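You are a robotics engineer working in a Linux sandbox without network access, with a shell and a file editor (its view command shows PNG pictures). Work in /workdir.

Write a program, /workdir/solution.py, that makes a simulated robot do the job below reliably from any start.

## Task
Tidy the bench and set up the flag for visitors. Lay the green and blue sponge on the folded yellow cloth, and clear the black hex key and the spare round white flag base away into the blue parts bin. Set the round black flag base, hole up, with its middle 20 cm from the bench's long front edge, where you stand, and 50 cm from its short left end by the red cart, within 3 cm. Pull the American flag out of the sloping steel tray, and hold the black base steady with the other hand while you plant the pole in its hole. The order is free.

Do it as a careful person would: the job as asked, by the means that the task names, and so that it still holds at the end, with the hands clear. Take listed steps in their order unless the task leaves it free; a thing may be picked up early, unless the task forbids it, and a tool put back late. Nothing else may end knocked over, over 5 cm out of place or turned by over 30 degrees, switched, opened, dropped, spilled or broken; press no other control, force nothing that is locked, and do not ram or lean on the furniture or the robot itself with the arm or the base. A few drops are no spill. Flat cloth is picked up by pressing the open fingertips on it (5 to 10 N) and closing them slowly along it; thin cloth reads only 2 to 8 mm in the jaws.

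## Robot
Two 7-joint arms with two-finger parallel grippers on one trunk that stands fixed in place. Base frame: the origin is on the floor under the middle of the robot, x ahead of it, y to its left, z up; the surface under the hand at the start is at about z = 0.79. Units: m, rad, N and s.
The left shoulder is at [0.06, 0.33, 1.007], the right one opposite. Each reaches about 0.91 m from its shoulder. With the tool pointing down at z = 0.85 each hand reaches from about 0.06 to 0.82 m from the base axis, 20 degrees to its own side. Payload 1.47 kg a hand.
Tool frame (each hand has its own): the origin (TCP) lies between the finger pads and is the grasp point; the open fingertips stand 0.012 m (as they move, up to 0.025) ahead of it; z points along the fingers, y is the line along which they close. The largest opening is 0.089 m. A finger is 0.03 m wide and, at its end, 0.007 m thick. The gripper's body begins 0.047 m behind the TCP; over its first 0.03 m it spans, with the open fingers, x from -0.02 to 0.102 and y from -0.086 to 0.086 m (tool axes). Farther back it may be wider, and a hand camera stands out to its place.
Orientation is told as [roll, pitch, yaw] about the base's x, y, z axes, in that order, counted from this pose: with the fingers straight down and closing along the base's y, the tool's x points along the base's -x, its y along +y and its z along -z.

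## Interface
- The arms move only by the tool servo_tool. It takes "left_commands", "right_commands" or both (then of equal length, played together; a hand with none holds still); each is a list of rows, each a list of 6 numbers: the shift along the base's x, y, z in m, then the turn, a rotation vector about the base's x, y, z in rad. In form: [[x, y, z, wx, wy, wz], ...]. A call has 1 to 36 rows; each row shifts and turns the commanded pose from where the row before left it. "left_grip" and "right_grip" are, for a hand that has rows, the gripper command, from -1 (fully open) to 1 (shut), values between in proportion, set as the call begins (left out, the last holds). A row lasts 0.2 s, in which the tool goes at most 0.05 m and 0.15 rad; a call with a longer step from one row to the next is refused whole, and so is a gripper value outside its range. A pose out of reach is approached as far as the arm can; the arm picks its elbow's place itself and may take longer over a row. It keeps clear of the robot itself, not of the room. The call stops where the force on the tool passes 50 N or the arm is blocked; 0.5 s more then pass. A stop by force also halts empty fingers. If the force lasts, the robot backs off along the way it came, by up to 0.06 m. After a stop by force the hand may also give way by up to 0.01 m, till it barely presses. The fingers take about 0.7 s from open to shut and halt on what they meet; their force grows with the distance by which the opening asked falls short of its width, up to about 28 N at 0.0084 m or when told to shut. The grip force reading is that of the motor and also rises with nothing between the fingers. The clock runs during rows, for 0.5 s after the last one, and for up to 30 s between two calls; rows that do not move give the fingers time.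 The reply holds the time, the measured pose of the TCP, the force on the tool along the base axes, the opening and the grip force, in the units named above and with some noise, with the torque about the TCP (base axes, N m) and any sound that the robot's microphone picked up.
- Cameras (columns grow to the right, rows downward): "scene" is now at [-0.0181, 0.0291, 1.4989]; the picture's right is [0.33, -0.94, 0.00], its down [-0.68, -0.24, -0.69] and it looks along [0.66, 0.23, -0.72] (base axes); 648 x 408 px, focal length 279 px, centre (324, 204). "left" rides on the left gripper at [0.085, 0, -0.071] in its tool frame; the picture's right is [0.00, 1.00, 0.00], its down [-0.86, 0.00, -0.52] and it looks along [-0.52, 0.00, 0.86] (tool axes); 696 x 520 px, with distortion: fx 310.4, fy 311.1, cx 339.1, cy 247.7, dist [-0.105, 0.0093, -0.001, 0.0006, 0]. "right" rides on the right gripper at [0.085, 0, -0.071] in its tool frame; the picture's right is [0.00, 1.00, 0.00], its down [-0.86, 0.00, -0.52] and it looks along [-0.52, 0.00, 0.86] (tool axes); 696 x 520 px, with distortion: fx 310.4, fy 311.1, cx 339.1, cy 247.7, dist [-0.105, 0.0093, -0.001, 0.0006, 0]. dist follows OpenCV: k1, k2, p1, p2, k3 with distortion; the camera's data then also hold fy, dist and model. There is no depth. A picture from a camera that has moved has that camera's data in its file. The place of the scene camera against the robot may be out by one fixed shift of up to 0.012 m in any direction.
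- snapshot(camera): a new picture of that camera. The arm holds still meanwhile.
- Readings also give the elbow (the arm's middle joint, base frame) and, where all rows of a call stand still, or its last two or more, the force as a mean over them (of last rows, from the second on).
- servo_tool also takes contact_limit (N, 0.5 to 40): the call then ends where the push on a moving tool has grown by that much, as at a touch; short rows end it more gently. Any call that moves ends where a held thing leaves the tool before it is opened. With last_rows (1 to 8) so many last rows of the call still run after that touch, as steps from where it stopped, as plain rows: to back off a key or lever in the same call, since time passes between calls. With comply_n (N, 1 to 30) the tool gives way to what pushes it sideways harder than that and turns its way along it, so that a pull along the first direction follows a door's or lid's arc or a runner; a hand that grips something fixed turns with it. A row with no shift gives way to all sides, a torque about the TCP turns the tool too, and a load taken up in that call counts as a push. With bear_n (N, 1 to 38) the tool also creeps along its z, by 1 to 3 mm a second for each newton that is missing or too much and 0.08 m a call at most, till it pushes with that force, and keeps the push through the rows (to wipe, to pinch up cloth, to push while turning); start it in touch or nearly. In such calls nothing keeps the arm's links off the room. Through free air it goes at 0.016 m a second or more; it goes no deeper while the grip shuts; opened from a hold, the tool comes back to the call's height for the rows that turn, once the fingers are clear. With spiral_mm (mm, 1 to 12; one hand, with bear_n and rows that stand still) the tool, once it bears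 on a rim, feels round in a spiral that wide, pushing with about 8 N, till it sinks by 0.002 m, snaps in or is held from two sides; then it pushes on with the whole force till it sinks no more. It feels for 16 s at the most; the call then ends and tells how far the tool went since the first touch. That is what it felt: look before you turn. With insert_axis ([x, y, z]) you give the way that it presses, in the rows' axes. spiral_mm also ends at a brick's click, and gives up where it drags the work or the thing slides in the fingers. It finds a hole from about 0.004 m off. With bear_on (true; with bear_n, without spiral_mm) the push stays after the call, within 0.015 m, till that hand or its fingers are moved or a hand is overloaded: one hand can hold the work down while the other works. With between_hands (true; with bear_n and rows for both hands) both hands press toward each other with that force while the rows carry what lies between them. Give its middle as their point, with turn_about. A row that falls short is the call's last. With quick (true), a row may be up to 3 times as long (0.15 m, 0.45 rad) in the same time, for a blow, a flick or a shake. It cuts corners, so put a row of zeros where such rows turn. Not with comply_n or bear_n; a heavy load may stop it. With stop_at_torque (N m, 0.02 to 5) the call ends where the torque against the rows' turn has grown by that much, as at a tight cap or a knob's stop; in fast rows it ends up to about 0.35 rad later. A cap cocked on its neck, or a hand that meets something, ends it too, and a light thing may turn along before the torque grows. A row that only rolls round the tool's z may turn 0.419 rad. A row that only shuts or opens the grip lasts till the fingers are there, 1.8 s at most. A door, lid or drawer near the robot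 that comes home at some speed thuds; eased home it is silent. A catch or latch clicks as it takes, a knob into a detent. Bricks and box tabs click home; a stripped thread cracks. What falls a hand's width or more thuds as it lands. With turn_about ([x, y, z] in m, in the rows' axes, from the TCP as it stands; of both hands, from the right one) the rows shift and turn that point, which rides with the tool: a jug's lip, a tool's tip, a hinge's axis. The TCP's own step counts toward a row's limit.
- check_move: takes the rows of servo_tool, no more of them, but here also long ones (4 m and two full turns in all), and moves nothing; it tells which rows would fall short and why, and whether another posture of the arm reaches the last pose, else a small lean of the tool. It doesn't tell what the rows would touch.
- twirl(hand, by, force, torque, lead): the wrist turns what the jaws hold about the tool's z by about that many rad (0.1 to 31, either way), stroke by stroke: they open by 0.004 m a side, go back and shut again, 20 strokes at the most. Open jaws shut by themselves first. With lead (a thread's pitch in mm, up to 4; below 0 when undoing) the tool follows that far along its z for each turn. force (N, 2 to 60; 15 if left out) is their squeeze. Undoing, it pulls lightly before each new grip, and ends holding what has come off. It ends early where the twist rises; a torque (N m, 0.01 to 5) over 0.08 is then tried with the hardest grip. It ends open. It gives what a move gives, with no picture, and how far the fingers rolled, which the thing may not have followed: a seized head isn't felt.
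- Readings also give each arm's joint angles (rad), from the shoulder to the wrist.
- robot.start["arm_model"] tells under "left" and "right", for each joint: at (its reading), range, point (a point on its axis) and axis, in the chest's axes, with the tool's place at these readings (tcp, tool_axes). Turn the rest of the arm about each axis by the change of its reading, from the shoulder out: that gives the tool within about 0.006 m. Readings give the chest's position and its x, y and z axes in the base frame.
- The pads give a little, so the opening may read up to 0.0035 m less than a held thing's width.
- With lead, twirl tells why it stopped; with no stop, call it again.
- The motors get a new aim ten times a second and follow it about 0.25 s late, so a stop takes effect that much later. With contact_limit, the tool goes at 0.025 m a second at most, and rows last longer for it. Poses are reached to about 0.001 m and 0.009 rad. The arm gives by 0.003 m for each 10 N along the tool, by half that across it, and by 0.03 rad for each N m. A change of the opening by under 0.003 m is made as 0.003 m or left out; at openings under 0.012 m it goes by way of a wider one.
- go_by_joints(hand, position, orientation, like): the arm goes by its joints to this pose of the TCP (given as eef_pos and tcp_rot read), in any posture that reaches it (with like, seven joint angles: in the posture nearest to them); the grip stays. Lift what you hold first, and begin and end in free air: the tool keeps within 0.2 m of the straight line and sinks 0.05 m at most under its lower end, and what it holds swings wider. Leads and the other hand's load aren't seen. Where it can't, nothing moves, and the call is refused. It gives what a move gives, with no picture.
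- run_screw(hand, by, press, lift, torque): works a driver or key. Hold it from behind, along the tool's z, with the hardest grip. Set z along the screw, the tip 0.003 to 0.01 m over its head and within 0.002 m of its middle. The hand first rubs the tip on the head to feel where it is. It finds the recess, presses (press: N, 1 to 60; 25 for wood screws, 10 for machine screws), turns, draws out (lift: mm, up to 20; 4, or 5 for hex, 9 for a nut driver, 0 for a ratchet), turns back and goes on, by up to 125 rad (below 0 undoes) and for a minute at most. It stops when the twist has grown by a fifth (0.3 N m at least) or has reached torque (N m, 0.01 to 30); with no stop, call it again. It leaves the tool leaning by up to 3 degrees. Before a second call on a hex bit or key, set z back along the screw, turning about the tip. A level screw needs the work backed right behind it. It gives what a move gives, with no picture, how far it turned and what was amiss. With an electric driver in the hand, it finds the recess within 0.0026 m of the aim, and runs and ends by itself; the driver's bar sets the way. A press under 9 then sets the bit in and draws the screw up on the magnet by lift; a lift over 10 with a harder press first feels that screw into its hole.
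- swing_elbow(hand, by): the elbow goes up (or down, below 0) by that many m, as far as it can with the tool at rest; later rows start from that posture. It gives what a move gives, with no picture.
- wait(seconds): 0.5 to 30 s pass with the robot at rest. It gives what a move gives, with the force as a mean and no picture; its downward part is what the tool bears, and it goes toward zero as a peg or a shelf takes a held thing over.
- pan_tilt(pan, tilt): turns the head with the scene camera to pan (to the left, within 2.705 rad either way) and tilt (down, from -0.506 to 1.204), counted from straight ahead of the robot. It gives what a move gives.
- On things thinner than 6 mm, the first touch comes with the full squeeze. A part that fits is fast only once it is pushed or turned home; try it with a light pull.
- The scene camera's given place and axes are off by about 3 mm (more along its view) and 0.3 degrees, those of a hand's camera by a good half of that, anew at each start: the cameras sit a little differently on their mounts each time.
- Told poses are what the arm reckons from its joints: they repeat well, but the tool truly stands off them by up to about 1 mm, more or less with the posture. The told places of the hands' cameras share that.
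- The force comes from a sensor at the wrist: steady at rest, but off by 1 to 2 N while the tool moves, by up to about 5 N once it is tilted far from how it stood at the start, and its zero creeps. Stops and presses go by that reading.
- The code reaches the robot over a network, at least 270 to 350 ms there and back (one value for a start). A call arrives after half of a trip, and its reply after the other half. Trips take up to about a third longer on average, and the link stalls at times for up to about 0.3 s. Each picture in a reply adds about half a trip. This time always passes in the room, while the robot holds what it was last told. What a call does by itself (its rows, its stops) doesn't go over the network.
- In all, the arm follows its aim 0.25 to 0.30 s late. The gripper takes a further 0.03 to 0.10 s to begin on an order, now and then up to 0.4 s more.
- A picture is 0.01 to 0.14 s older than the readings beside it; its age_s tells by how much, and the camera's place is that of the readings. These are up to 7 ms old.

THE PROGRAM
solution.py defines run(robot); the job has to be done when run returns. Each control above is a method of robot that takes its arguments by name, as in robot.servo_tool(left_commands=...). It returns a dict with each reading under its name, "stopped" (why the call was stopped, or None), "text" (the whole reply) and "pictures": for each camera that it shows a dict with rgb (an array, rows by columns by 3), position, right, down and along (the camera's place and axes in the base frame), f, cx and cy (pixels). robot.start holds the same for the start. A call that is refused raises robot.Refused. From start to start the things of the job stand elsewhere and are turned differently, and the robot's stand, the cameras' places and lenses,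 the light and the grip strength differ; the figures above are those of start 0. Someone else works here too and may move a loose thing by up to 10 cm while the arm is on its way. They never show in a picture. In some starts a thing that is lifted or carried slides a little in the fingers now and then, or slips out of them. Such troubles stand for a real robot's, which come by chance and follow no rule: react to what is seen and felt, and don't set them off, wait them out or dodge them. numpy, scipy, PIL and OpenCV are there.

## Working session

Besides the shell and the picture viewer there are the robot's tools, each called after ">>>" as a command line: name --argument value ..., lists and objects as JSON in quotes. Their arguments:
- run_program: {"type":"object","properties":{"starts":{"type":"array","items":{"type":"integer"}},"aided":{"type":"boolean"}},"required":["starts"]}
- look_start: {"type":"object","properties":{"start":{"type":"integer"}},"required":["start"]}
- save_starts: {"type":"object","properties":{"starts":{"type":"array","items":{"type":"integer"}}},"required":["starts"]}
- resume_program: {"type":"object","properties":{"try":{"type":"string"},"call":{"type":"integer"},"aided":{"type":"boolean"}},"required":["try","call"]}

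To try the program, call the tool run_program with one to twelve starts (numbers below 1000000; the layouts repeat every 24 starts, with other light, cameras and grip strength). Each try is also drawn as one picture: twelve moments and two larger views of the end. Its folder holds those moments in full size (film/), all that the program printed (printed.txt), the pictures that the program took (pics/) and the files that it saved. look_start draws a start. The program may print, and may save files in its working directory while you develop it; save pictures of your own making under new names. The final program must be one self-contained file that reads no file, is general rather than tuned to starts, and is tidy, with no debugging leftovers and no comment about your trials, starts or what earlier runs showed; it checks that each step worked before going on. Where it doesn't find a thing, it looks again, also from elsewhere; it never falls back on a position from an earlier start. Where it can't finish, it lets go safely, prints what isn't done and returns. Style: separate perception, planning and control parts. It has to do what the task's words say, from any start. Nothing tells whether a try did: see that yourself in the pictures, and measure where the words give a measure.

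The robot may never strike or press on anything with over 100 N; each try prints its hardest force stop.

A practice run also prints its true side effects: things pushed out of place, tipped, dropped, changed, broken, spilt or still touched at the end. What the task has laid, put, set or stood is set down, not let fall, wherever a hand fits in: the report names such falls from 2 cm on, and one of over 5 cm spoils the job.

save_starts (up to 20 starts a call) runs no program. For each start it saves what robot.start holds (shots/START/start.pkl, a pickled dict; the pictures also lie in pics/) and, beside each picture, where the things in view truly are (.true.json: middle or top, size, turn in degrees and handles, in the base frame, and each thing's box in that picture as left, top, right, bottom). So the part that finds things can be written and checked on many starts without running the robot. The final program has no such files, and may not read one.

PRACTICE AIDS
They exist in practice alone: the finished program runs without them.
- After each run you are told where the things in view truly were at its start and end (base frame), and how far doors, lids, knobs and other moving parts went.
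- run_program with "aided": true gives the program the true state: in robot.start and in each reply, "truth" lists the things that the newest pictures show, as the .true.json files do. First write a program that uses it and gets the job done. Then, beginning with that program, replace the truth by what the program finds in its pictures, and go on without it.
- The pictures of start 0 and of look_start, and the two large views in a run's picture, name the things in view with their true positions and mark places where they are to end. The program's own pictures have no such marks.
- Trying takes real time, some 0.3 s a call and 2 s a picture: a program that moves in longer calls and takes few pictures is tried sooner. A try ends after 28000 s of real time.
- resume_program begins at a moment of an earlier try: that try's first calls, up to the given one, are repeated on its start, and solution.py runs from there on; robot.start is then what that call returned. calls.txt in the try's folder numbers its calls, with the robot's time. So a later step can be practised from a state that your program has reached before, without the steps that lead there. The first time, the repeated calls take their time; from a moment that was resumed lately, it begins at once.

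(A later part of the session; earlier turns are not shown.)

>>> run_program --starts '[612,613,614,615,616,617,618,619,620,621,622,623]'

```text
start 612: the program ran to its end; ended at 685 s after 282 calls; force stops 0; side effects: none; picture: runs/085_start612/film.png
truly, at the start (base frame, m): sponge middle [0.375, 0.329, 0.806]; folded cleaning cloth middle [0.28, 0.497, 0.8], turned 136.0 degrees; flag desk stand middle [0.555, 0.207, 0.806], turned 88.0 degrees; demo bench top [0.59, 0.04, 0.79], turned -90.0 degrees; small american flag middle [0.678, 0.482, 1.081], turned 124.0 degrees; black stand's hole top [0.555, 0.207, 0.797], turned 88.0 degrees; flag desk stand middle [0.54, 0.536, 0.806], turned 15.0 degrees; parts bin middle [0.248, 0.314, 0.822], turned -178.0 degrees; hex key middle [0.551, 0.408, 0.792], turned 143.0 degrees; locating pin middle [0.548, -0.008, 0.845], turned -90.0 degrees; locating pin middle [0.548, -0.026, 0.845], turned -90.0 degrees
truly, at the end (base frame, m): sponge middle [0.278, 0.492, 0.826]; folded cleaning cloth middle [0.28, 0.497, 0.8], turned 136.0 degrees; flag desk stand middle [0.419, 0.226, 0.806], turned 57.0 degrees; demo bench top [0.59, 0.04, 0.79], turned -90.0 degrees; small american flag middle [0.417, 0.232, 0.937], turned -165.0 degrees; black stand's hole top [0.419, 0.226, 0.797], turned 57.0 degrees; flag desk stand middle [0.243, 0.315, 0.821], turned -116.0 degrees; parts bin middle [0.247, 0.314, 0.822], turned -177.0 degrees; hex key middle [0.263, 0.315, 0.796], turned 95.0 degrees; small checkered flag middle [0.534, -0.577, 0.937], turned 90.0 degrees; flag cloth middle [0.576, -0.558, 0.968], its own corners [[0.535, -0.573, 0.949], [0.61, -0.535, 0.889], [0.617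, -0.623, 0.94], [0.538, -0.57, 1.05]], 37% lying open; flag cloth middle [0.398, 0.266, 0.968], its own corners [[0.413, 0.231, 0.949], [0.376, 0.297, 0.888], [0.462, 0.307, 0.941], [0.411, 0.235, 1.05]], 34% lying open; flag desk stand middle [0.53, -0.58, 0.806], turned -90.0 degrees
truly, parts that move: turntable plate turns from 0 (shut) to 360 (open) degrees: 0 at the start, 0 to 0 on the way, 0 at the end; kitchen scale tare button slides from 0 (shut) to 2 (open) mm: -0 at the start, -0 to -0 on the way, -0 at the end
With the hex key: the left hand lost what it held.
With the black base: the left hand lost what it held.
With the white base: the right hand lost what it held.
With the flag: the pole does not sit in the hand as it should.
The bench is tidy and the flag stands.

start 613: the program ran to its end; ended at 456 s after 192 calls; force stops 0; side effects: none; picture: runs/085_start613/film.png
truly, at the start (base frame, m): sponge middle [0.644, 0.048, 0.806]; folded cleaning cloth middle [0.304, 0.429, 0.8], turned -154.0 degrees; flag desk stand middle [0.527, -0.093, 0.806], turned 84.0 degrees; demo bench top [0.59, -0.16, 0.79], turned -90.0 degrees; small american flag middle [0.678, 0.282, 1.081], turned 124.0 degrees; black stand's hole top [0.527, -0.093, 0.797], turned 84.0 degrees; flag desk stand middle [0.564, 0.301, 0.806], turned 78.0 degrees; parts bin middle [0.271, 0.203, 0.822], turned -7.0 degrees; hex key middle [0.38, 0.168, 0.792], turned -102.0 degrees
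truly, at the end (base frame, m): sponge middle [0.304, 0.422, 0.826]; folded cleaning cloth middle [0.304, 0.429, 0.8], turned -154.0 degrees; flag desk stand middle [0.411, 0.026, 0.806], turned 28.0 degrees; demo bench top [0.59, -0.16, 0.79], turned -90.0 degrees; small american flag middle [0.417, 0.024, 0.937], turned 51.0 degrees; black stand's hole top [0.411, 0.026, 0.797], turned 28.0 degrees; flag desk stand middle [0.272, 0.206, 0.821], turned 174.0 degrees; parts bin middle [0.271, 0.203, 0.822], turned -7.0 degrees; hex key middle [0.256, 0.213, 0.796], turned 83.0 degrees; button middle [0.597, -0.48, 0.811], slid to -0.0 (shut 0.0, open 0.002)
truly, parts that move: kitchen scale tare button slides from 0 (shut) to 2 (open) mm: -0 at the start, -0 to -0 on the way, -0 at the end; button slides from 0 (shut) to 2 (open) mm: -0 at the start, -0 to -0 on the way, -0 at the end
The bench is tidy and the flag stands.

start 614: the program ran to its end; ended at 396 s after 162 calls; force stops 0; side effects: none; picture: runs/085_start614/film.png
truly, at the start (base frame, m): sponge middle [0.604, 0.096, 0.806]; folded cleaning cloth middle [0.223, 0.423, 0.8], turned 146.0 degrees; flag desk stand middle [0.495, 0.047, 0.806], turned -44.0 degrees; demo bench top [0.54, -0.11, 0.79], turned -90.0 degrees; small american flag middle [0.628, 0.332, 1.081], turned 124.0 degrees; black stand's hole top [0.495, 0.047, 0.797], turned -44.0 degrees; flag desk stand middle [0.457, 0.369, 0.806], turned -17.0 degrees; parts bin middle [0.23, 0.014, 0.822], turned -16.0 degrees; hex key middle [0.517, 0.202, 0.792], turned 177.0 degrees; nut middle [0.246, -0.011, 0.798], turned 74.0 degrees; washer middle [0.258, 0.032, 0.795], turned 74.0 degrees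; bolt middle [0.216, 0.018, 0.803], turned 74.0 degrees; locating pin middle [0.498, -0.137, 0.845], turned -90.0 degrees; flag cloth middle [0.647, 0.391, 1.105], its own corners [[0.625, 0.339, 1.092], [0.657, 0.43, 1.024], [0.729, 0.396, 1.088], [0.626, 0.364, 1.189]], 35% lying open; locating pin middle [0.498, -0.155, 0.845], turned -90.0 degrees; locating pin middle [0.498, -0.173, 0.845], turned -90.0 degrees
truly, at the end (base frame, m): sponge middle [0.217, 0.421, 0.826]; folded cleaning cloth middle [0.223, 0.423, 0.8], turned 146.0 degrees; flag desk stand middle [0.377, 0.075, 0.806], turned -29.0 degrees; demo bench top [0.54, -0.11, 0.79], turned -90.0 degrees; small american flag middle [0.371, 0.073, 0.937], turned -106.0 degrees; black stand's hole top [0.377, 0.075, 0.797], turned -29.0 degrees; flag desk stand middle [0.229, 0.013, 0.822], turned -79.0 degrees; parts bin middle [0.23, 0.014, 0.822], turned -16.0 degrees; hex key middle [0.214, 0.021, 0.796], turned 73.0 degrees; small checkered flag middle [0.484, -0.727, 0.937], turned 90.0 degrees; flag desk stand middle [0.48, -0.73, 0.806], turned -90.0 degrees; button middle [0.547, -0.43, 0.811], slid to -0.0 (shut 0.0, open 0.002); display turntable plug middle [0.645, -0.729, 0.88], turned 180.0 degrees
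truly, parts that move: button slides from 0 (shut) to 2 (open) mm: -0 at the start, -0 to -0 on the way, -0 at the end; kitchen scale tare button slides from 0 (shut) to 2 (open) mm: -0 at the start, -0 to -0 on the way, -0 at the end; turntable plate turns from 0 (shut) to 360 (open) degrees: 0 at the start, 0 to 0 on the way, 0 at the end
The bench is tidy and the flag stands.

start 615: the program ran to its end; ended at 383 s after 156 calls; force stops 0; side effects: none; picture: runs/085_start615/film.png
truly, at the start (base frame, m): sponge middle [0.409, -0.018, 0.806]; folded cleaning cloth middle [0.339, 0.265, 0.8], turned 139.0 degrees; flag desk stand middle [0.539, -0.195, 0.806], turned 180.0 degrees; demo bench top [0.59, -0.26, 0.79], turned -90.0 degrees; small american flag middle [0.678, 0.182, 1.081], turned 124.0 degrees; black stand's hole top [0.539, -0.195, 0.797], turned 180.0 degrees; flag desk stand middle [0.549, 0.211, 0.806], turned 176.0 degrees; parts bin middle [0.421, -0.2, 0.822], turned 0.0 degrees; hex key middle [0.25, 0.104, 0.792], turned -20.0 degrees; flag cloth middle [0.697, 0.241, 1.105], its own corners [[0.675, 0.189, 1.092], [0.707, 0.28, 1.024], [0.779, 0.246, 1.088], [0.676, 0.214, 1.189]], 35% lying open
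truly, at the end (base frame, m): sponge middle [0.339, 0.265, 0.826]; folded cleaning cloth middle [0.339, 0.265, 0.8], turned 139.0 degrees; flag desk stand middle [0.419, -0.073, 0.806], turned -138.0 degrees; demo bench top [0.59, -0.26, 0.79], turned -90.0 degrees; small american flag middle [0.419, -0.079, 0.937], turned 12.0 degrees; black stand's hole top [0.419, -0.073, 0.797], turned -138.0 degrees; flag desk stand middle [0.43, -0.203, 0.82], turned 98.0 degrees; parts bin middle [0.421, -0.2, 0.822], turned 0.0 degrees; hex key middle [0.437, -0.206, 0.796], turned -90.0 degrees; flag cloth middle [0.576, -0.858, 0.968], its own corners [[0.535, -0.873, 0.949], [0.61, -0.835, 0.889], [0.617, -0.923, 0.94], [0.538, -0.87, 1.05]], 37% lying open; small checkered flag middle [0.534, -0.877, 0.937], turned 90.0 degrees; button middle [0.597, -0.58, 0.811], slid to -0.0 (shut 0.0, open 0.002)
truly, parts that move: button slides from 0 (shut) to 2 (open) mm: -0 at the start, -0 to -0 on the way, -0 at the end; kitchen scale tare button slides from 0 (shut) to 2 (open) mm: -0 at the start, -0 to -0 on the way, -0 at the end; turntable plate turns from 0 (shut) to 360 (open) degrees: 0 at the start, 0 to 0 on the way, 0 at the end
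The bench is tidy and the flag stands.

start 616: the program ran to its end; ended at 364 s after 153 calls; force stops 0; side effects: none; picture: runs/085_start616/film.png
truly, at the start (base frame, m): sponge middle [0.776, 0.026, 0.806]; folded cleaning cloth middle [0.389, 0.382, 0.8], turned -144.0 degrees; flag desk stand middle [0.567, 0.005, 0.806], turned -165.0 degrees; demo bench top [0.64, -0.21, 0.79], turned -90.0 degrees; small american flag middle [0.728, 0.232, 1.081], turned 124.0 degrees; black stand's hole top [0.567, 0.005, 0.797], turned -165.0 degrees; flag desk stand middle [0.541, 0.319, 0.806], turned -10.0 degrees; parts bin middle [0.321, -0.011, 0.822], turned -149.0 degrees; hex key middle [0.453, 0.219, 0.792], turned 80.0 degrees; bolt middle [0.334, -0.003, 0.803], turned -59.0 degrees; washer middle [0.315, -0.044, 0.795], turned -59.0 degrees; nut middle [0.292, -0.005, 0.798], turned -59.0 degrees
truly, at the end (base frame, m): sponge middle [0.391, 0.38, 0.826]; folded cleaning cloth middle [0.389, 0.382, 0.8], turned -144.0 degrees; flag desk stand middle [0.482, -0.024, 0.806], turned -167.0 degrees; demo bench top [0.64, -0.21, 0.79], turned -90.0 degrees; small american flag middle [0.486, -0.021, 0.937], turned 78.0 degrees; black stand's hole top [0.482, -0.024, 0.797], turned -167.0 degrees; flag desk stand middle [0.322, -0.015, 0.821], turned 32.0 degrees; parts bin middle [0.321, -0.011, 0.822], turned -149.0 degrees; hex key middle [0.307, -0.015, 0.796], turned 121.0 degrees
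truly, parts that move: kitchen scale tare button slides from 0 (shut) to 2 (open) mm: -0 at the start, -0 to -0 on the way, -0 at the end; button slides from 0 (shut) to 2 (open) mm: -0 at the start, -0 to -0 on the way, -0 at the end
The bench is tidy and the flag stands.

start 617: the program ran to its end; ended at 463 s after 190 calls; force stops 0; side effects: none; picture: runs/085_start617/film.png
truly, at the start (base frame, m): sponge middle [0.789, -0.183, 0.806]; folded cleaning cloth middle [0.447, 0.009, 0.8], turned -77.0 degrees; flag desk stand middle [0.65, -0.269, 0.806], turned -137.0 degrees; demo bench top [0.69, -0.36, 0.79], turned -90.0 degrees; small american flag middle [0.778, 0.082, 1.081], turned 124.0 degrees; black stand's hole top [0.65, -0.269, 0.797], turned -137.0 degrees; flag desk stand middle [0.604, 0.179, 0.806], turned 120.0 degrees; parts bin middle [0.461, -0.323, 0.822], turned -108.0 degrees; hex key middle [0.644, -0.049, 0.792], turned 154.0 degrees; flag cloth middle [0.797, 0.141, 1.105], its own corners [[0.775, 0.089, 1.092], [0.807, 0.179, 1.024], [0.879, 0.146, 1.088], [0.776, 0.114, 1.189]], 35% lying open
truly, at the end (base frame, m): sponge middle [0.445, 0.008, 0.826]; folded cleaning cloth middle [0.447, 0.009, 0.8], turned -77.0 degrees; flag desk stand middle [0.51, -0.172, 0.806], turned -99.0 degrees; demo bench top [0.69, -0.36, 0.79], turned -90.0 degrees; small american flag middle [0.514, -0.176, 0.937], turned 41.0 degrees; black stand's hole top [0.51, -0.172, 0.797], turned -99.0 degrees; flag desk stand middle [0.465, -0.324, 0.821], turned 133.0 degrees; parts bin middle [0.461, -0.324, 0.822], turned -109.0 degrees; hex key middle [0.457, -0.34, 0.796], turned 161.0 degrees
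truly, parts that move: kitchen scale tare button slides from 0 (shut) to 2 (open) mm: -0 at the start, -0 to -0 on the way, -0 at the end; button slides from 0 (shut) to 2 (open) mm: -0 at the start, -0 to -0 on the way, -0 at the end
With the white base: it slides out of the right hand.
With the white base: the right hand lost what it held.
The bench is tidy and the flag stands.

start 618: the program ran to its end; ended at 339 s after 147 calls; force stops 0; side effects: none; picture: runs/085_start618/film.png
truly, at the start (base frame, m): sponge middle [0.606, 0.25, 0.806]; folded cleaning cloth middle [0.419, 0.463, 0.8], turned 167.0 degrees; flag desk stand middle [0.563, 0.105, 0.806], turned -80.0 degrees; demo bench top [0.64, -0.11, 0.79], turned -90.0 degrees; small american flag middle [0.728, 0.332, 1.081], turned 124.0 degrees; black stand's hole top [0.563, 0.105, 0.797], turned -80.0 degrees; flag desk stand middle [0.603, 0.399, 0.806], turned 69.0 degrees; parts bin middle [0.349, 0.068, 0.822], turned 169.0 degrees; hex key middle [0.398, 0.231, 0.792], turned -104.0 degrees
truly, at the end (base frame, m): sponge middle [0.414, 0.463, 0.826]; folded cleaning cloth middle [0.419, 0.463, 0.8], turned 167.0 degrees; flag desk stand middle [0.465, 0.076, 0.806], turned -78.0 degrees; demo bench top [0.64, -0.11, 0.79], turned -90.0 degrees; small american flag middle [0.461, 0.071, 0.937], turned -91.0 degrees; black stand's hole top [0.465, 0.076, 0.797], turned -78.0 degrees; flag desk stand middle [0.345, 0.066, 0.82], turned 21.0 degrees; parts bin middle [0.349, 0.068, 0.822], turned 169.0 degrees; hex key middle [0.365, 0.065, 0.796], turned -99.0 degrees
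truly, parts that move: kitchen scale tare button slides from 0 (shut) to 2 (open) mm: -0 at the start, -0 to -0 on the way, -0 at the end
The bench is tidy and the flag stands.

start 619: the program ran to its end; ended at 531 s after 228 calls; force stops 0; side effects: none; picture: runs/085_start619/film.png
truly, at the start (base frame, m): sponge middle [0.777, -0.02, 0.806]; folded cleaning cloth middle [0.386, 0.281, 0.8], turned -8.0 degrees; flag desk stand middle [0.618, -0.057, 0.806], turned 132.0 degrees; demo bench top [0.69, -0.26, 0.79], turned -90.0 degrees; small american flag middle [0.778, 0.182, 1.081], turned 124.0 degrees; black stand's hole top [0.618, -0.057, 0.797], turned 132.0 degrees; flag desk stand middle [0.598, 0.272, 0.806], turned -23.0 degrees; parts bin middle [0.365, 0.054, 0.822], turned -94.0 degrees; hex key middle [0.516, 0.133, 0.792], turned 151.0 degrees
truly, at the end (base frame, m): sponge middle [0.389, 0.279, 0.826]; folded cleaning cloth middle [0.383, 0.273, 0.8], turned -7.0 degrees; flag desk stand middle [0.513, -0.075, 0.806], turned 108.0 degrees; demo bench top [0.69, -0.26, 0.79], turned -90.0 degrees; small american flag middle [0.517, -0.078, 0.937], turned 47.0 degrees; black stand's hole top [0.513, -0.075, 0.797], turned 108.0 degrees; flag desk stand middle [0.369, 0.042, 0.82], turned -63.0 degrees; parts bin middle [0.365, 0.054, 0.822], turned -94.0 degrees; hex key middle [0.356, 0.033, 0.796], turned 176.0 degrees
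truly, parts that move: kitchen scale tare button slides from 0 (shut) to 2 (open) mm: -0 at the start, -0 to -0 on the way, -0 at the end; button slides from 0 (shut) to 2 (open) mm: -0 at the start, -0 to -0 on the way, -0 at the end; turntable plate turns from 0 (shut) to 360 (open) degrees: 0 at the start, 0 to 0 on the way, 0 at the end
With the sponge: the right hand lost what it held.
With the flag: the pole does not sit in the hand as it should.
The bench is tidy and the flag stands.

start 620: the program ran to its end; ended at 350 s after 153 calls; force stops 0; side effects: none; picture: runs/085_start620/film.png
truly, at the start (base frame, m): sponge middle [0.588, 0.191, 0.806]; folded cleaning cloth middle [0.434, 0.158, 0.8], turned 110.0 degrees; flag desk stand middle [0.715, -0.157, 0.806], turned -95.0 degrees; demo bench top [0.74, -0.31, 0.79], turned -90.0 degrees; small american flag middle [0.828, 0.132, 1.081], turned 124.0 degrees; black stand's hole top [0.715, -0.157, 0.797], turned -95.0 degrees; flag desk stand middle [0.709, 0.191, 0.806], turned -24.0 degrees; parts bin middle [0.429, -0.224, 0.822], turned -104.0 degrees; hex key middle [0.463, -0.064, 0.792], turned 85.0 degrees; bolt middle [0.433, -0.21, 0.803], turned -14.0 degrees; nut middle [0.404, -0.24, 0.798], turned -14.0 degrees
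truly, at the end (base frame, m): sponge middle [0.437, 0.152, 0.826]; folded cleaning cloth middle [0.434, 0.158, 0.8], turned 110.0 degrees; flag desk stand middle [0.566, -0.112, 0.806], turned -83.0 degrees; demo bench top [0.74, -0.31, 0.79], turned -90.0 degrees; small american flag middle [0.572, -0.116, 0.937], turned 39.0 degrees; black stand's hole top [0.566, -0.112, 0.797], turned -83.0 degrees; flag desk stand middle [0.43, -0.231, 0.821], turned -105.0 degrees; parts bin middle [0.429, -0.224, 0.822], turned -104.0 degrees; hex key middle [0.434, -0.216, 0.796], turned -15.0 degrees
truly, parts that move: kitchen scale tare button slides from 0 (shut) to 2 (open) mm: -0 at the start, -0 to -0 on the way, -0 at the end
The bench is tidy and the flag stands.

start 621: the program ran to its end; ended at 448 s after 187 calls; force stops 0; side effects: none; picture: runs/085_start621/film.png
truly, at the start (base frame, m): sponge middle [0.739, -0.137, 0.806]; folded cleaning cloth middle [0.441, 0.265, 0.8], turned -83.0 degrees; flag desk stand middle [0.713, -0.263, 0.806], turned -93.0 degrees; demo bench top [0.74, -0.31, 0.79], turned -90.0 degrees; small american flag middle [0.828, 0.132, 1.081], turned 124.0 degrees; black stand's hole top [0.713, -0.263, 0.797], turned -93.0 degrees; flag desk stand middle [0.698, 0.181, 0.806], turned 95.0 degrees; parts bin middle [0.442, -0.193, 0.822], turned 20.0 degrees; hex key middle [0.556, 0.032, 0.792], turned 8.0 degrees; bolt middle [0.428, -0.198, 0.803], turned 110.0 degrees
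truly, at the end (base frame, m): sponge middle [0.447, 0.261, 0.826]; folded cleaning cloth middle [0.441, 0.265, 0.8], turned -83.0 degrees; flag desk stand middle [0.569, -0.108, 0.806], turned -93.0 degrees; demo bench top [0.74, -0.31, 0.79], turned -90.0 degrees; small american flag middle [0.573, -0.104, 0.937], turned 93.0 degrees; black stand's hole top [0.569, -0.108, 0.797], turned -93.0 degrees; flag desk stand middle [0.445, -0.19, 0.82], turned 38.0 degrees; parts bin middle [0.442, -0.193, 0.822], turned 20.0 degrees; hex key middle [0.425, -0.198, 0.796], turned -69.0 degrees
truly, parts that move: kitchen scale tare button slides from 0 (shut) to 2 (open) mm: -0 at the start, -0 to -0 on the way, -0 at the end; button slides from 0 (shut) to 2 (open) mm: -0 at the start, -0 to -0 on the way, -0 at the end
With the hex key: the right hand lost what it held.
With the hex key: the right hand lost what it held.
The bench is tidy and the flag stands.

start 622: the program ran to its end; ended at 374 s after 153 calls; force stops 0; side effects: none; picture: runs/085_start622/film.png
truly, at the start (base frame, m): sponge middle [0.806, 0.113, 0.806]; folded cleaning cloth middle [0.474, 0.421, 0.8], turned 100.0 degrees; flag desk stand middle [0.739, -0.034, 0.806], turned 113.0 degrees; demo bench top [0.79, -0.16, 0.79], turned -90.0 degrees; small american flag middle [0.878, 0.282, 1.081], turned 124.0 degrees; black stand's hole top [0.739, -0.034, 0.797], turned 113.0 degrees; flag desk stand middle [0.696, 0.354, 0.806], turned -168.0 degrees; parts bin middle [0.465, 0.031, 0.822], turned -84.0 degrees; hex key middle [0.639, 0.151, 0.792], turned 46.0 degrees
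truly, at the end (base frame, m): sponge middle [0.465, 0.42, 0.826]; folded cleaning cloth middle [0.474, 0.421, 0.8], turned 100.0 degrees; flag desk stand middle [0.628, 0.029, 0.806], turned 113.0 degrees; demo bench top [0.79, -0.16, 0.79], turned -90.0 degrees; small american flag middle [0.633, 0.03, 0.937], turned 73.0 degrees; black stand's hole top [0.628, 0.029, 0.797], turned 113.0 degrees; flag desk stand middle [0.464, 0.023, 0.821], turned 129.0 degrees; parts bin middle [0.465, 0.031, 0.822], turned -84.0 degrees; hex key middle [0.458, 0.045, 0.796], turned 6.0 degrees
truly, parts that move: turntable plate turns from 0 (shut) to 360 (open) degrees: 0 at the start, 0 to 0 on the way, 0 at the end; kitchen scale tare button slides from 0 (shut) to 2 (open) mm: -0 at the start, -0 to -0 on the way, -0 at the end
The bench is tidy and the flag stands.

start 623: the program ran to its end; ended at 389 s after 160 calls; force stops 0; side effects: none; picture: runs/085_start623/film.png
truly, at the start (base frame, m): sponge middle [0.783, -0.153, 0.806]; folded cleaning cloth middle [0.395, 0.149, 0.8], turned 159.0 degrees; flag desk stand middle [0.627, -0.242, 0.806], turned -53.0 degrees; demo bench top [0.69, -0.36, 0.79], turned -90.0 degrees; small american flag middle [0.778, 0.082, 1.081], turned 124.0 degrees; black stand's hole top [0.627, -0.242, 0.797], turned -53.0 degrees; flag desk stand middle [0.66, 0.112, 0.806], turned -23.0 degrees; parts bin middle [0.383, -0.147, 0.822], turned -167.0 degrees; hex key middle [0.671, -0.013, 0.792], turned 41.0 degrees; flag cloth middle [0.797, 0.141, 1.105], its own corners [[0.775, 0.089, 1.092], [0.807, 0.18, 1.024], [0.879, 0.146, 1.088], [0.776, 0.114, 1.189]], 35% lying open
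truly, at the end (base frame, m): sponge middle [0.397, 0.147, 0.826]; folded cleaning cloth middle [0.395, 0.149, 0.8], turned 159.0 degrees; flag desk stand middle [0.534, -0.176, 0.806], turned -53.0 degrees; demo bench top [0.69, -0.36, 0.79], turned -90.0 degrees; small american flag middle [0.541, -0.177, 0.937], turned 68.0 degrees; black stand's hole top [0.534, -0.176, 0.797], turned -53.0 degrees; flag desk stand middle [0.387, -0.154, 0.82], turned -114.0 degrees; parts bin middle [0.383, -0.147, 0.822], turned -167.0 degrees; hex key middle [0.373, -0.15, 0.796], turned 105.0 degrees
truly, parts that move: kitchen scale tare button slides from 0 (shut) to 2 (open) mm: -0 at the start, -0 to -0 on the way, -0 at the end; button slides from 0 (shut) to 2 (open) mm: -0 at the start, -0 to -0 on the way, -0 at the end
The bench is tidy and the flag stands.
```

>>> run_program --starts '[104729,271828,314159,57721,161803,414213,732050,693147,918273,86420,555001,999983]'

```text
start 104729: the program ran to its end; ended at 379 s after 155 calls; force stops 0; side effects: none; picture: runs/086_start104729/film.png
truly, at the start (base frame, m): sponge middle [0.789, -0.183, 0.806]; folded cleaning cloth middle [0.447, 0.009, 0.8], turned -77.0 degrees; flag desk stand middle [0.65, -0.269, 0.806], turned -137.0 degrees; demo bench top [0.69, -0.36, 0.79], turned -90.0 degrees; small american flag middle [0.778, 0.082, 1.081], turned 124.0 degrees; black stand's hole top [0.65, -0.269, 0.797], turned -137.0 degrees; flag desk stand middle [0.604, 0.179, 0.806], turned 120.0 degrees; parts bin middle [0.461, -0.323, 0.822], turned -108.0 degrees; hex key middle [0.644, -0.049, 0.792], turned 154.0 degrees; bolt middle [0.466, -0.309, 0.803], turned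 -18.0 degrees; nut middle [0.435, -0.338, 0.798], turned -18.0 degrees
truly, at the end (base frame, m): sponge middle [0.449, 0.003, 0.826]; folded cleaning cloth middle [0.447, 0.009, 0.8], turned -77.0 degrees; flag desk stand middle [0.513, -0.176, 0.806], turned -98.0 degrees; demo bench top [0.69, -0.36, 0.79], turned -90.0 degrees; small american flag middle [0.517, -0.18, 0.937], turned 37.0 degrees; black stand's hole top [0.513, -0.176, 0.797], turned -98.0 degrees; flag desk stand middle [0.468, -0.328, 0.82], turned 134.0 degrees; parts bin middle [0.461, -0.323, 0.822], turned -108.0 degrees; hex key middle [0.457, -0.34, 0.796], turned 162.0 degrees
truly, parts that move: kitchen scale tare button slides from 0 (shut) to 2 (open) mm: -0 at the start, -0 to -0 on the way, -0 at the end
The bench is tidy and the flag stands.

start 271828: the program ran to its end; ended at 417 s after 178 calls; force stops 0; side effects: none; picture: runs/086_start271828/film.png
truly, at the start (base frame, m): sponge middle [0.759, 0.254, 0.806]; folded cleaning cloth middle [0.435, 0.469, 0.8], turned 15.0 degrees; flag desk stand middle [0.668, 0.124, 0.806], turned 108.0 degrees; demo bench top [0.74, -0.01, 0.79], turned -90.0 degrees; small american flag middle [0.828, 0.432, 1.081], turned 124.0 degrees; black stand's hole top [0.668, 0.124, 0.797], turned 108.0 degrees; flag desk stand middle [0.659, 0.533, 0.806], turned -128.0 degrees; parts bin middle [0.433, 0.309, 0.822], turned 91.0 degrees; hex key middle [0.628, 0.398, 0.792], turned 97.0 degrees
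truly, at the end (base frame, m): sponge middle [0.44, 0.471, 0.826]; folded cleaning cloth middle [0.435, 0.469, 0.8], turned 15.0 degrees; flag desk stand middle [0.571, 0.174, 0.806], turned 87.0 degrees; demo bench top [0.74, -0.01, 0.79], turned -90.0 degrees; small american flag middle [0.576, 0.176, 0.937], turned 83.0 degrees; black stand's hole top [0.571, 0.174, 0.797], turned 87.0 degrees; flag desk stand middle [0.436, 0.308, 0.822], turned 157.0 degrees; parts bin middle [0.433, 0.309, 0.822], turned 91.0 degrees; hex key middle [0.435, 0.321, 0.796], turned 1.0 degrees; small checkered flag middle [0.684, -0.627, 0.937], turned 90.0 degrees; flag cloth middle [0.726, -0.608, 0.968], its own corners [[0.685, -0.623, 0.949], [0.759, -0.585, 0.889], [0.766, -0.673, 0.94], [0.688, -0.62, 1.05]], 37% lying open; washer middle [0.408, 0.33, 0.795], turned -179.0 degrees; nut middle [0.453, 0.333, 0.798], turned -180.0 degrees
truly, parts that move: turntable plate turns from 0 (shut) to 360 (open) degrees: 0 at the start, 0 to 0 on the way, 0 at the end
With the black base: the left hand lost what it held.
The bench is tidy and the flag stands.

start 314159: the program ran to its end; ended at 444 s after 178 calls; force stops 0; side effects: none; picture: runs/086_start314159/film.png
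truly, at the start (base frame, m): sponge middle [0.783, -0.153, 0.806]; folded cleaning cloth middle [0.395, 0.149, 0.8], turned 159.0 degrees; flag desk stand middle [0.627, -0.242, 0.806], turned -53.0 degrees; demo bench top [0.69, -0.36, 0.79], turned -90.0 degrees; small american flag middle [0.778, 0.082, 1.081], turned 124.0 degrees; black stand's hole top [0.627, -0.242, 0.797], turned -53.0 degrees; flag desk stand middle [0.66, 0.112, 0.806], turned -23.0 degrees; parts bin middle [0.383, -0.147, 0.822], turned -167.0 degrees; hex key middle [0.671, -0.013, 0.792], turned 41.0 degrees; flag cloth middle [0.797, 0.141, 1.105], its own corners [[0.775, 0.089, 1.092], [0.807, 0.179, 1.024], [0.879, 0.146, 1.088], [0.776, 0.114, 1.189]], 35% lying open
truly, at the end (base frame, m): sponge middle [0.388, 0.144, 0.826]; folded cleaning cloth middle [0.395, 0.149, 0.8], turned 159.0 degrees; flag desk stand middle [0.528, -0.176, 0.806], turned -34.0 degrees; demo bench top [0.69, -0.36, 0.79], turned -90.0 degrees; small american flag middle [0.534, -0.174, 0.937], turned 82.0 degrees; black stand's hole top [0.528, -0.176, 0.797], turned -34.0 degrees; flag desk stand middle [0.38, -0.153, 0.82], turned -168.0 degrees; parts bin middle [0.383, -0.147, 0.822], turned -167.0 degrees; hex key middle [0.366, -0.155, 0.796], turned 102.0 degrees
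truly, parts that move: kitchen scale tare button slides from 0 (shut) to 2 (open) mm: -0 at the start, -0 to -0 on the way, -0 at the end; button slides from 0 (shut) to 2 (open) mm: -0 at the start, -0 to -0 on the way, -0 at the end
With the hex key: the right hand lost what it held.
The bench is tidy and the flag stands.

start 57721: the program ran to its end; ended at 448 s after 195 calls; force stops 0; side effects: none; picture: runs/086_start57721/film.png
truly, at the start (base frame, m): sponge middle [0.764, 0.03, 0.806]; folded cleaning cloth middle [0.442, 0.288, 0.8], turned 21.0 degrees; flag desk stand middle [0.644, -0.125, 0.806], turned 175.0 degrees; demo bench top [0.69, -0.26, 0.79], turned -90.0 degrees; small american flag middle [0.778, 0.182, 1.081], turned 124.0 degrees; black stand's hole top [0.644, -0.125, 0.797], turned 175.0 degrees; flag desk stand middle [0.661, 0.286, 0.806], turned -117.0 degrees; parts bin middle [0.378, -0.139, 0.822], turned 100.0 degrees; hex key middle [0.502, 0.089, 0.792], turned 34.0 degrees
truly, at the end (base frame, m): sponge middle [0.44, 0.291, 0.826]; folded cleaning cloth middle [0.442, 0.288, 0.8], turned 21.0 degrees; flag desk stand middle [0.524, -0.062, 0.806], turned -154.0 degrees; demo bench top [0.69, -0.26, 0.79], turned -90.0 degrees; small american flag middle [0.526, -0.056, 0.937], turned 113.0 degrees; black stand's hole top [0.524, -0.062, 0.797], turned -154.0 degrees; flag desk stand middle [0.378, -0.136, 0.821], turned 160.0 degrees; parts bin middle [0.378, -0.139, 0.822], turned 100.0 degrees
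truly, parts that move: kitchen scale tare button slides from 0 (shut) to 2 (open) mm: -0 at the start, -0 to -0 on the way, -0 at the end
The bench is tidy and the flag stands.

start 161803: the program ran to its end; ended at 448 s after 179 calls; force stops 0; side effects: none; picture: runs/086_start161803/film.png
truly, at the start (base frame, m): sponge middle [0.777, -0.02, 0.806]; folded cleaning cloth middle [0.386, 0.281, 0.8], turned -8.0 degrees; flag desk stand middle [0.618, -0.057, 0.806], turned 131.0 degrees; demo bench top [0.69, -0.26, 0.79], turned -90.0 degrees; small american flag middle [0.778, 0.182, 1.081], turned 124.0 degrees; black stand's hole top [0.618, -0.057, 0.797], turned 131.0 degrees; flag desk stand middle [0.598, 0.272, 0.806], turned -23.0 degrees; parts bin middle [0.365, 0.054, 0.822], turned -94.0 degrees; hex key middle [0.516, 0.133, 0.792], turned 151.0 degrees; washer middle [0.388, 0.03, 0.795], turned -4.0 degrees; nut middle [0.344, 0.033, 0.798], turned -4.0 degrees; bolt middle [0.366, 0.069, 0.803], turned -4.0 degrees
truly, at the end (base frame, m): sponge middle [0.38, 0.282, 0.826]; folded cleaning cloth middle [0.386, 0.28, 0.8], turned -8.0 degrees; flag desk stand middle [0.515, -0.074, 0.806], turned 108.0 degrees; demo bench top [0.69, -0.26, 0.79], turned -90.0 degrees; small american flag middle [0.521, -0.077, 0.937], turned 27.0 degrees; black stand's hole top [0.515, -0.074, 0.797], turned 108.0 degrees; flag desk stand middle [0.368, 0.049, 0.82], turned -62.0 degrees; parts bin middle [0.365, 0.054, 0.822], turned -94.0 degrees; hex key middle [0.355, 0.04, 0.796], turned 176.0 degrees
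truly, parts that move: kitchen scale tare button slides from 0 (shut) to 2 (open) mm: -0 at the start, -0 to -0 on the way, -0 at the end; turntable plate turns from 0 (shut) to 360 (open) degrees: 0 at the start, 0 to 0 on the way, 0 at the end; button slides from 0 (shut) to 2 (open) mm: -0 at the start, -0 to -0 on the way, -0 at the end
With the hex key: the left hand lost what it held.
The bench is tidy and the flag stands.

start 414213: the program ran to its end; ended at 411 s after 169 calls; force stops 0; side effects: none; picture: runs/086_start414213/film.png
truly, at the start (base frame, m): sponge middle [0.739, -0.137, 0.806]; folded cleaning cloth middle [0.441, 0.265, 0.8], turned -83.0 degrees; flag desk stand middle [0.713, -0.263, 0.806], turned -93.0 degrees; demo bench top [0.74, -0.31, 0.79], turned -90.0 degrees; small american flag middle [0.828, 0.132, 1.081], turned 124.0 degrees; black stand's hole top [0.713, -0.263, 0.797], turned -93.0 degrees; flag desk stand middle [0.698, 0.181, 0.806], turned 95.0 degrees; parts bin middle [0.442, -0.193, 0.822], turned 20.0 degrees; hex key middle [0.556, 0.032, 0.792], turned 8.0 degrees; bolt middle [0.428, -0.198, 0.803], turned 110.0 degrees; washer middle [0.454, -0.162, 0.795], turned 110.0 degrees; nut middle [0.469, -0.204, 0.798], turned 110.0 degrees
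truly, at the end (base frame, m): sponge middle [0.445, 0.262, 0.826]; folded cleaning cloth middle [0.441, 0.265, 0.8], turned -83.0 degrees; flag desk stand middle [0.568, -0.108, 0.806], turned -75.0 degrees; demo bench top [0.74, -0.31, 0.79], turned -90.0 degrees; small american flag middle [0.571, -0.103, 0.937], turned 104.0 degrees; black stand's hole top [0.568, -0.108, 0.797], turned -75.0 degrees; flag desk stand middle [0.45, -0.197, 0.821], turned 38.0 degrees; parts bin middle [0.442, -0.193, 0.822], turned 20.0 degrees; hex key middle [0.462, -0.195, 0.796], turned -69.0 degrees
truly, parts that move: button slides from 0 (shut) to 2 (open) mm: -0 at the start, -0 to -0 on the way, -0 at the end; turntable plate turns from 0 (shut) to 360 (open) degrees: 0 at the start, 0 to 0 on the way, 0 at the end; kitchen scale tare button slides from 0 (shut) to 2 (open) mm: -0 at the start, -0 to -0 on the way, -0 at the end
With the black base: the right hand lost what it held.
The bench is tidy and the flag stands.

start 732050: the program ran to its end; ended at 433 s after 182 calls; force stops 0; side effects: none; picture: runs/086_start732050/film.png
truly, at the start (base frame, m): sponge middle [0.746, 0.301, 0.806]; folded cleaning cloth middle [0.396, 0.611, 0.8], turned -44.0 degrees; flag desk stand middle [0.514, 0.139, 0.806], turned 177.0 degrees; demo bench top [0.59, 0.04, 0.79], turned -90.0 degrees; small american flag middle [0.678, 0.482, 1.081], turned 124.0 degrees; black stand's hole top [0.514, 0.139, 0.797], turned 177.0 degrees; flag desk stand middle [0.542, 0.59, 0.806], turned 16.0 degrees; parts bin middle [0.298, 0.402, 0.822], turned 107.0 degrees; hex key middle [0.539, 0.44, 0.792], turned 49.0 degrees; small checkered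 flag middle [0.534, -0.577, 0.937], turned 90.0 degrees; flag cloth middle [0.576, -0.558, 0.968], its own corners [[0.535, -0.573, 0.949], [0.609, -0.535, 0.889], [0.616, -0.623, 0.94], [0.538, -0.57, 1.05]], 37% lying open; flag cloth middle [0.697, 0.541, 1.105], its own corners [[0.675, 0.489, 1.092], [0.707, 0.579, 1.024], [0.779, 0.546, 1.088], [0.676, 0.514, 1.189]], 35% lying open; nut middle [0.311, 0.429, 0.798], turned -163.0 degrees; bolt middle [0.302, 0.388, 0.803], turned -163.0 degrees; washer middle [0.268, 0.416, 0.795], turned -163.0 degrees
truly, at the end (base frame, m): sponge middle [0.4, 0.607, 0.826]; folded cleaning cloth middle [0.396, 0.611, 0.8], turned -44.0 degrees; flag desk stand middle [0.423, 0.222, 0.806], turned 156.0 degrees; demo bench top [0.59, 0.04, 0.79], turned -90.0 degrees; small american flag middle [0.429, 0.224, 0.937], turned 77.0 degrees; black stand's hole top [0.423, 0.222, 0.797], turned 156.0 degrees; flag desk stand middle [0.302, 0.401, 0.822], turned 47.0 degrees; parts bin middle [0.298, 0.402, 0.822], turned 107.0 degrees; hex key middle [0.301, 0.386, 0.796], turned -163.0 degrees; small checkered flag middle [0.534, -0.577, 0.937], turned 90.0 degrees; flag cloth middle [0.576, -0.558, 0.968], its own corners [[0.535, -0.573, 0.949], [0.609, -0.535, 0.889], [0.616, -0.623, 0.94], [0.538, -0.57, 1.05]], 37% lying open; washer middle [0.268, 0.416, 0.795], turned -163.0 degrees; flag cloth middle [0.475, 0.236, 0.968], its own corners [[0.43, 0.229, 0.949], [0.515, 0.254, 0.891], [0.508, 0.166, 0.941], [0.435, 0.231, 1.05]], 40% lying open; flag desk stand middle [0.53, -0.58, 0.806], turned -90.0 degrees
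truly, parts that move: kitchen scale tare button slides from 0 (shut) to 2 (open) mm: -0 at the start, -0 to -0 on the way, -0 at the end; turntable plate turns from 0 (shut) to 360 (open) degrees: 0 at the start, 0 to 0 on the way, 0 at the end
With the black base: the left hand lost what it held.
With the black base: the left hand lost what it held.
The bench is tidy and the flag stands.

start 693147: the program ran to its end; ended at 359 s after 152 calls; force stops 0; side effects: none; picture: runs/086_start693147/film.png
truly, at the start (base frame, m): sponge middle [0.727, 0.075, 0.806]; folded cleaning cloth middle [0.376, 0.312, 0.8], turned 99.0 degrees; flag desk stand middle [0.659, -0.134, 0.806], turned -98.0 degrees; demo bench top [0.69, -0.26, 0.79], turned -90.0 degrees; small american flag middle [0.778, 0.182, 1.081], turned 124.0 degrees; black stand's hole top [0.659, -0.134, 0.797], turned -98.0 degrees; flag desk stand middle [0.634, 0.204, 0.806], turned 108.0 degrees; parts bin middle [0.381, -0.134, 0.822], turned -100.0 degrees; hex key middle [0.446, 0.13, 0.792], turned 1.0 degrees; bolt middle [0.384, -0.119, 0.803], turned -10.0 degrees; nut middle [0.357, -0.152, 0.798], turned -10.0 degrees; washer middle [0.402, -0.16, 0.795], turned -10.0 degrees
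truly, at the end (base frame, m): sponge middle [0.374, 0.314, 0.826]; folded cleaning cloth middle [0.376, 0.312, 0.8], turned 99.0 degrees; flag desk stand middle [0.532, -0.071, 0.806], turned -63.0 degrees; demo bench top [0.69, -0.26, 0.79], turned -90.0 degrees; small american flag middle [0.534, -0.066, 0.937], turned 115.0 degrees; black stand's hole top [0.532, -0.071, 0.797], turned -63.0 degrees; flag desk stand middle [0.385, -0.143, 0.82], turned 109.0 degrees; parts bin middle [0.381, -0.134, 0.822], turned -100.0 degrees; hex key middle [0.385, -0.121, 0.796], turned -11.0 degrees
truly, parts that move: kitchen scale tare button slides from 0 (shut) to 2 (open) mm: -0 at the start, -0 to -0 on the way, -0 at the end
The bench is tidy and the flag stands.

start 918273: the program ran to its end; ended at 427 s after 182 calls; force stops 0; side effects: none; picture: runs/086_start918273/film.png
truly, at the start (base frame, m): sponge middle [0.783, 0.025, 0.806]; folded cleaning cloth middle [0.533, 0.395, 0.8], turned -147.0 degrees; flag desk stand middle [0.613, -0.084, 0.806], turned -87.0 degrees; demo bench top [0.64, -0.21, 0.79], turned -90.0 degrees; small american flag middle [0.728, 0.232, 1.081], turned 124.0 degrees; black stand's hole top [0.613, -0.084, 0.797], turned -87.0 degrees; flag desk stand middle [0.58, 0.252, 0.806], turned -90.0 degrees; parts bin middle [0.354, -0.173, 0.822], turned -63.0 degrees; hex key middle [0.37, 0.24, 0.792], turned 73.0 degrees; flag cloth middle [0.747, 0.291, 1.105], its own corners [[0.725, 0.239, 1.092], [0.757, 0.329, 1.024], [0.829, 0.296, 1.088], [0.726, 0.264, 1.189]], 35% lying open
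truly, at the end (base frame, m): sponge middle [0.531, 0.39, 0.826]; folded cleaning cloth middle [0.537, 0.397, 0.8], turned -150.0 degrees; flag desk stand middle [0.464, -0.021, 0.806], turned -86.0 degrees; demo bench top [0.64, -0.21, 0.79], turned -90.0 degrees; small american flag middle [0.469, -0.026, 0.937], turned 39.0 degrees; black stand's hole top [0.464, -0.021, 0.797], turned -86.0 degrees; flag desk stand middle [0.361, -0.177, 0.82], turned 161.0 degrees; parts bin middle [0.354, -0.173, 0.822], turned -63.0 degrees; hex key middle [0.347, -0.162, 0.796], turned 26.0 degrees
truly, parts that move: kitchen scale tare button slides from 0 (shut) to 2 (open) mm: -0 at the start, -0 to -0 on the way, -0 at the end; button slides from 0 (shut) to 2 (open) mm: -0 at the start, -0 to -0 on the way, -0 at the end
The bench is tidy and the flag stands.

start 86420: the program ran to its end; ended at 390 s after 161 calls; force stops 0; side effects: none; picture: runs/086_start86420/film.png
truly, at the start (base frame, m): sponge middle [0.588, 0.191, 0.806]; folded cleaning cloth middle [0.434, 0.158, 0.8], turned 110.0 degrees; flag desk stand middle [0.715, -0.157, 0.806], turned -95.0 degrees; demo bench top [0.74, -0.31, 0.79], turned -90.0 degrees; small american flag middle [0.828, 0.132, 1.081], turned 124.0 degrees; black stand's hole top [0.715, -0.157, 0.797], turned -95.0 degrees; flag desk stand middle [0.709, 0.191, 0.806], turned -24.0 degrees; parts bin middle [0.429, -0.224, 0.822], turned -104.0 degrees; hex key middle [0.463, -0.064, 0.792], turned 85.0 degrees
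truly, at the end (base frame, m): sponge middle [0.433, 0.167, 0.826]; folded cleaning cloth middle [0.434, 0.158, 0.8], turned 110.0 degrees; flag desk stand middle [0.563, -0.109, 0.806], turned -76.0 degrees; demo bench top [0.74, -0.31, 0.79], turned -90.0 degrees; small american flag middle [0.569, -0.112, 0.937], turned 48.0 degrees; black stand's hole top [0.563, -0.109, 0.797], turned -76.0 degrees; flag desk stand middle [0.43, -0.225, 0.822], turned -105.0 degrees; parts bin middle [0.429, -0.224, 0.822], turned -104.0 degrees; hex key middle [0.43, -0.208, 0.796], turned -11.0 degrees
truly, parts that move: kitchen scale tare button slides from 0 (shut) to 2 (open) mm: -0 at the start, -0 to -0 on the way, -0 at the end
The bench is tidy and the flag stands.

start 555001: the program ran to its end; ended at 376 s after 151 calls; force stops 0; side effects: none; picture: runs/086_start555001/film.png
truly, at the start (base frame, m): sponge middle [0.764, 0.03, 0.806]; folded cleaning cloth middle [0.442, 0.288, 0.8], turned 21.0 degrees; flag desk stand middle [0.644, -0.125, 0.806], turned 175.0 degrees; demo bench top [0.69, -0.26, 0.79], turned -90.0 degrees; small american flag middle [0.778, 0.182, 1.081], turned 124.0 degrees; black stand's hole top [0.644, -0.125, 0.797], turned 175.0 degrees; flag desk stand middle [0.661, 0.286, 0.806], turned -117.0 degrees; parts bin middle [0.378, -0.139, 0.822], turned 100.0 degrees; hex key middle [0.502, 0.089, 0.792], turned 34.0 degrees; nut middle [0.394, -0.114, 0.798], turned -170.0 degrees; bolt middle [0.381, -0.154, 0.803], turned -170.0 degrees; washer middle [0.349, -0.122, 0.795], turned -170.0 degrees
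truly, at the end (base frame, m): sponge middle [0.443, 0.286, 0.826]; folded cleaning cloth middle [0.442, 0.288, 0.8], turned 21.0 degrees; flag desk stand middle [0.533, -0.069, 0.806], turned -153.0 degrees; demo bench top [0.69, -0.26, 0.79], turned -90.0 degrees; small american flag middle [0.535, -0.064, 0.937], turned 114.0 degrees; black stand's hole top [0.533, -0.069, 0.797], turned -153.0 degrees; flag desk stand middle [0.383, -0.14, 0.822], turned 175.0 degrees; parts bin middle [0.378, -0.139, 0.822], turned 100.0 degrees; hex key middle [0.381, -0.127, 0.796], turned 10.0 degrees
truly, parts that move: kitchen scale tare button slides from 0 (shut) to 2 (open) mm: -0 at the start, -0 to -0 on the way, -0 at the end
The bench is tidy and the flag stands.

start 999983: the program ran to its end; ended at 388 s after 160 calls; force stops 0; side effects: none; picture: runs/086_start999983/film.png
truly, at the start (base frame, m): sponge middle [0.783, -0.153, 0.806]; folded cleaning cloth middle [0.395, 0.149, 0.8], turned 159.0 degrees; flag desk stand middle [0.627, -0.242, 0.806], turned -53.0 degrees; demo bench top [0.69, -0.36, 0.79], turned -90.0 degrees; small american flag middle [0.778, 0.082, 1.081], turned 124.0 degrees; black stand's hole top [0.627, -0.242, 0.797], turned -53.0 degrees; flag desk stand middle [0.66, 0.112, 0.806], turned -23.0 degrees; parts bin middle [0.383, -0.147, 0.822], turned -167.0 degrees; hex key middle [0.671, -0.013, 0.792], turned 41.0 degrees; flag cloth middle [0.797, 0.141, 1.105], its own corners [[0.775, 0.089, 1.092], [0.807, 0.179, 1.024], [0.879, 0.146, 1.088], [0.776, 0.114, 1.189]], 35% lying open
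truly, at the end (base frame, m): sponge middle [0.386, 0.149, 0.826]; folded cleaning cloth middle [0.395, 0.149, 0.8], turned 159.0 degrees; flag desk stand middle [0.522, -0.175, 0.806], turned -42.0 degrees; demo bench top [0.69, -0.36, 0.79], turned -90.0 degrees; small american flag middle [0.528, -0.175, 0.937], turned 64.0 degrees; black stand's hole top [0.522, -0.175, 0.797], turned -42.0 degrees; flag desk stand middle [0.377, -0.148, 0.82], turned -164.0 degrees; parts bin middle [0.383, -0.147, 0.822], turned -167.0 degrees; hex key middle [0.366, -0.144, 0.796], turned 103.0 degrees
truly, parts that move: kitchen scale tare button slides from 0 (shut) to 2 (open) mm: -0 at the start, -0 to -0 on the way, -0 at the end; button slides from 0 (shut) to 2 (open) mm: -0 at the start, -0 to -0 on the way, -0 at the end
The bench is tidy and the flag stands.
```

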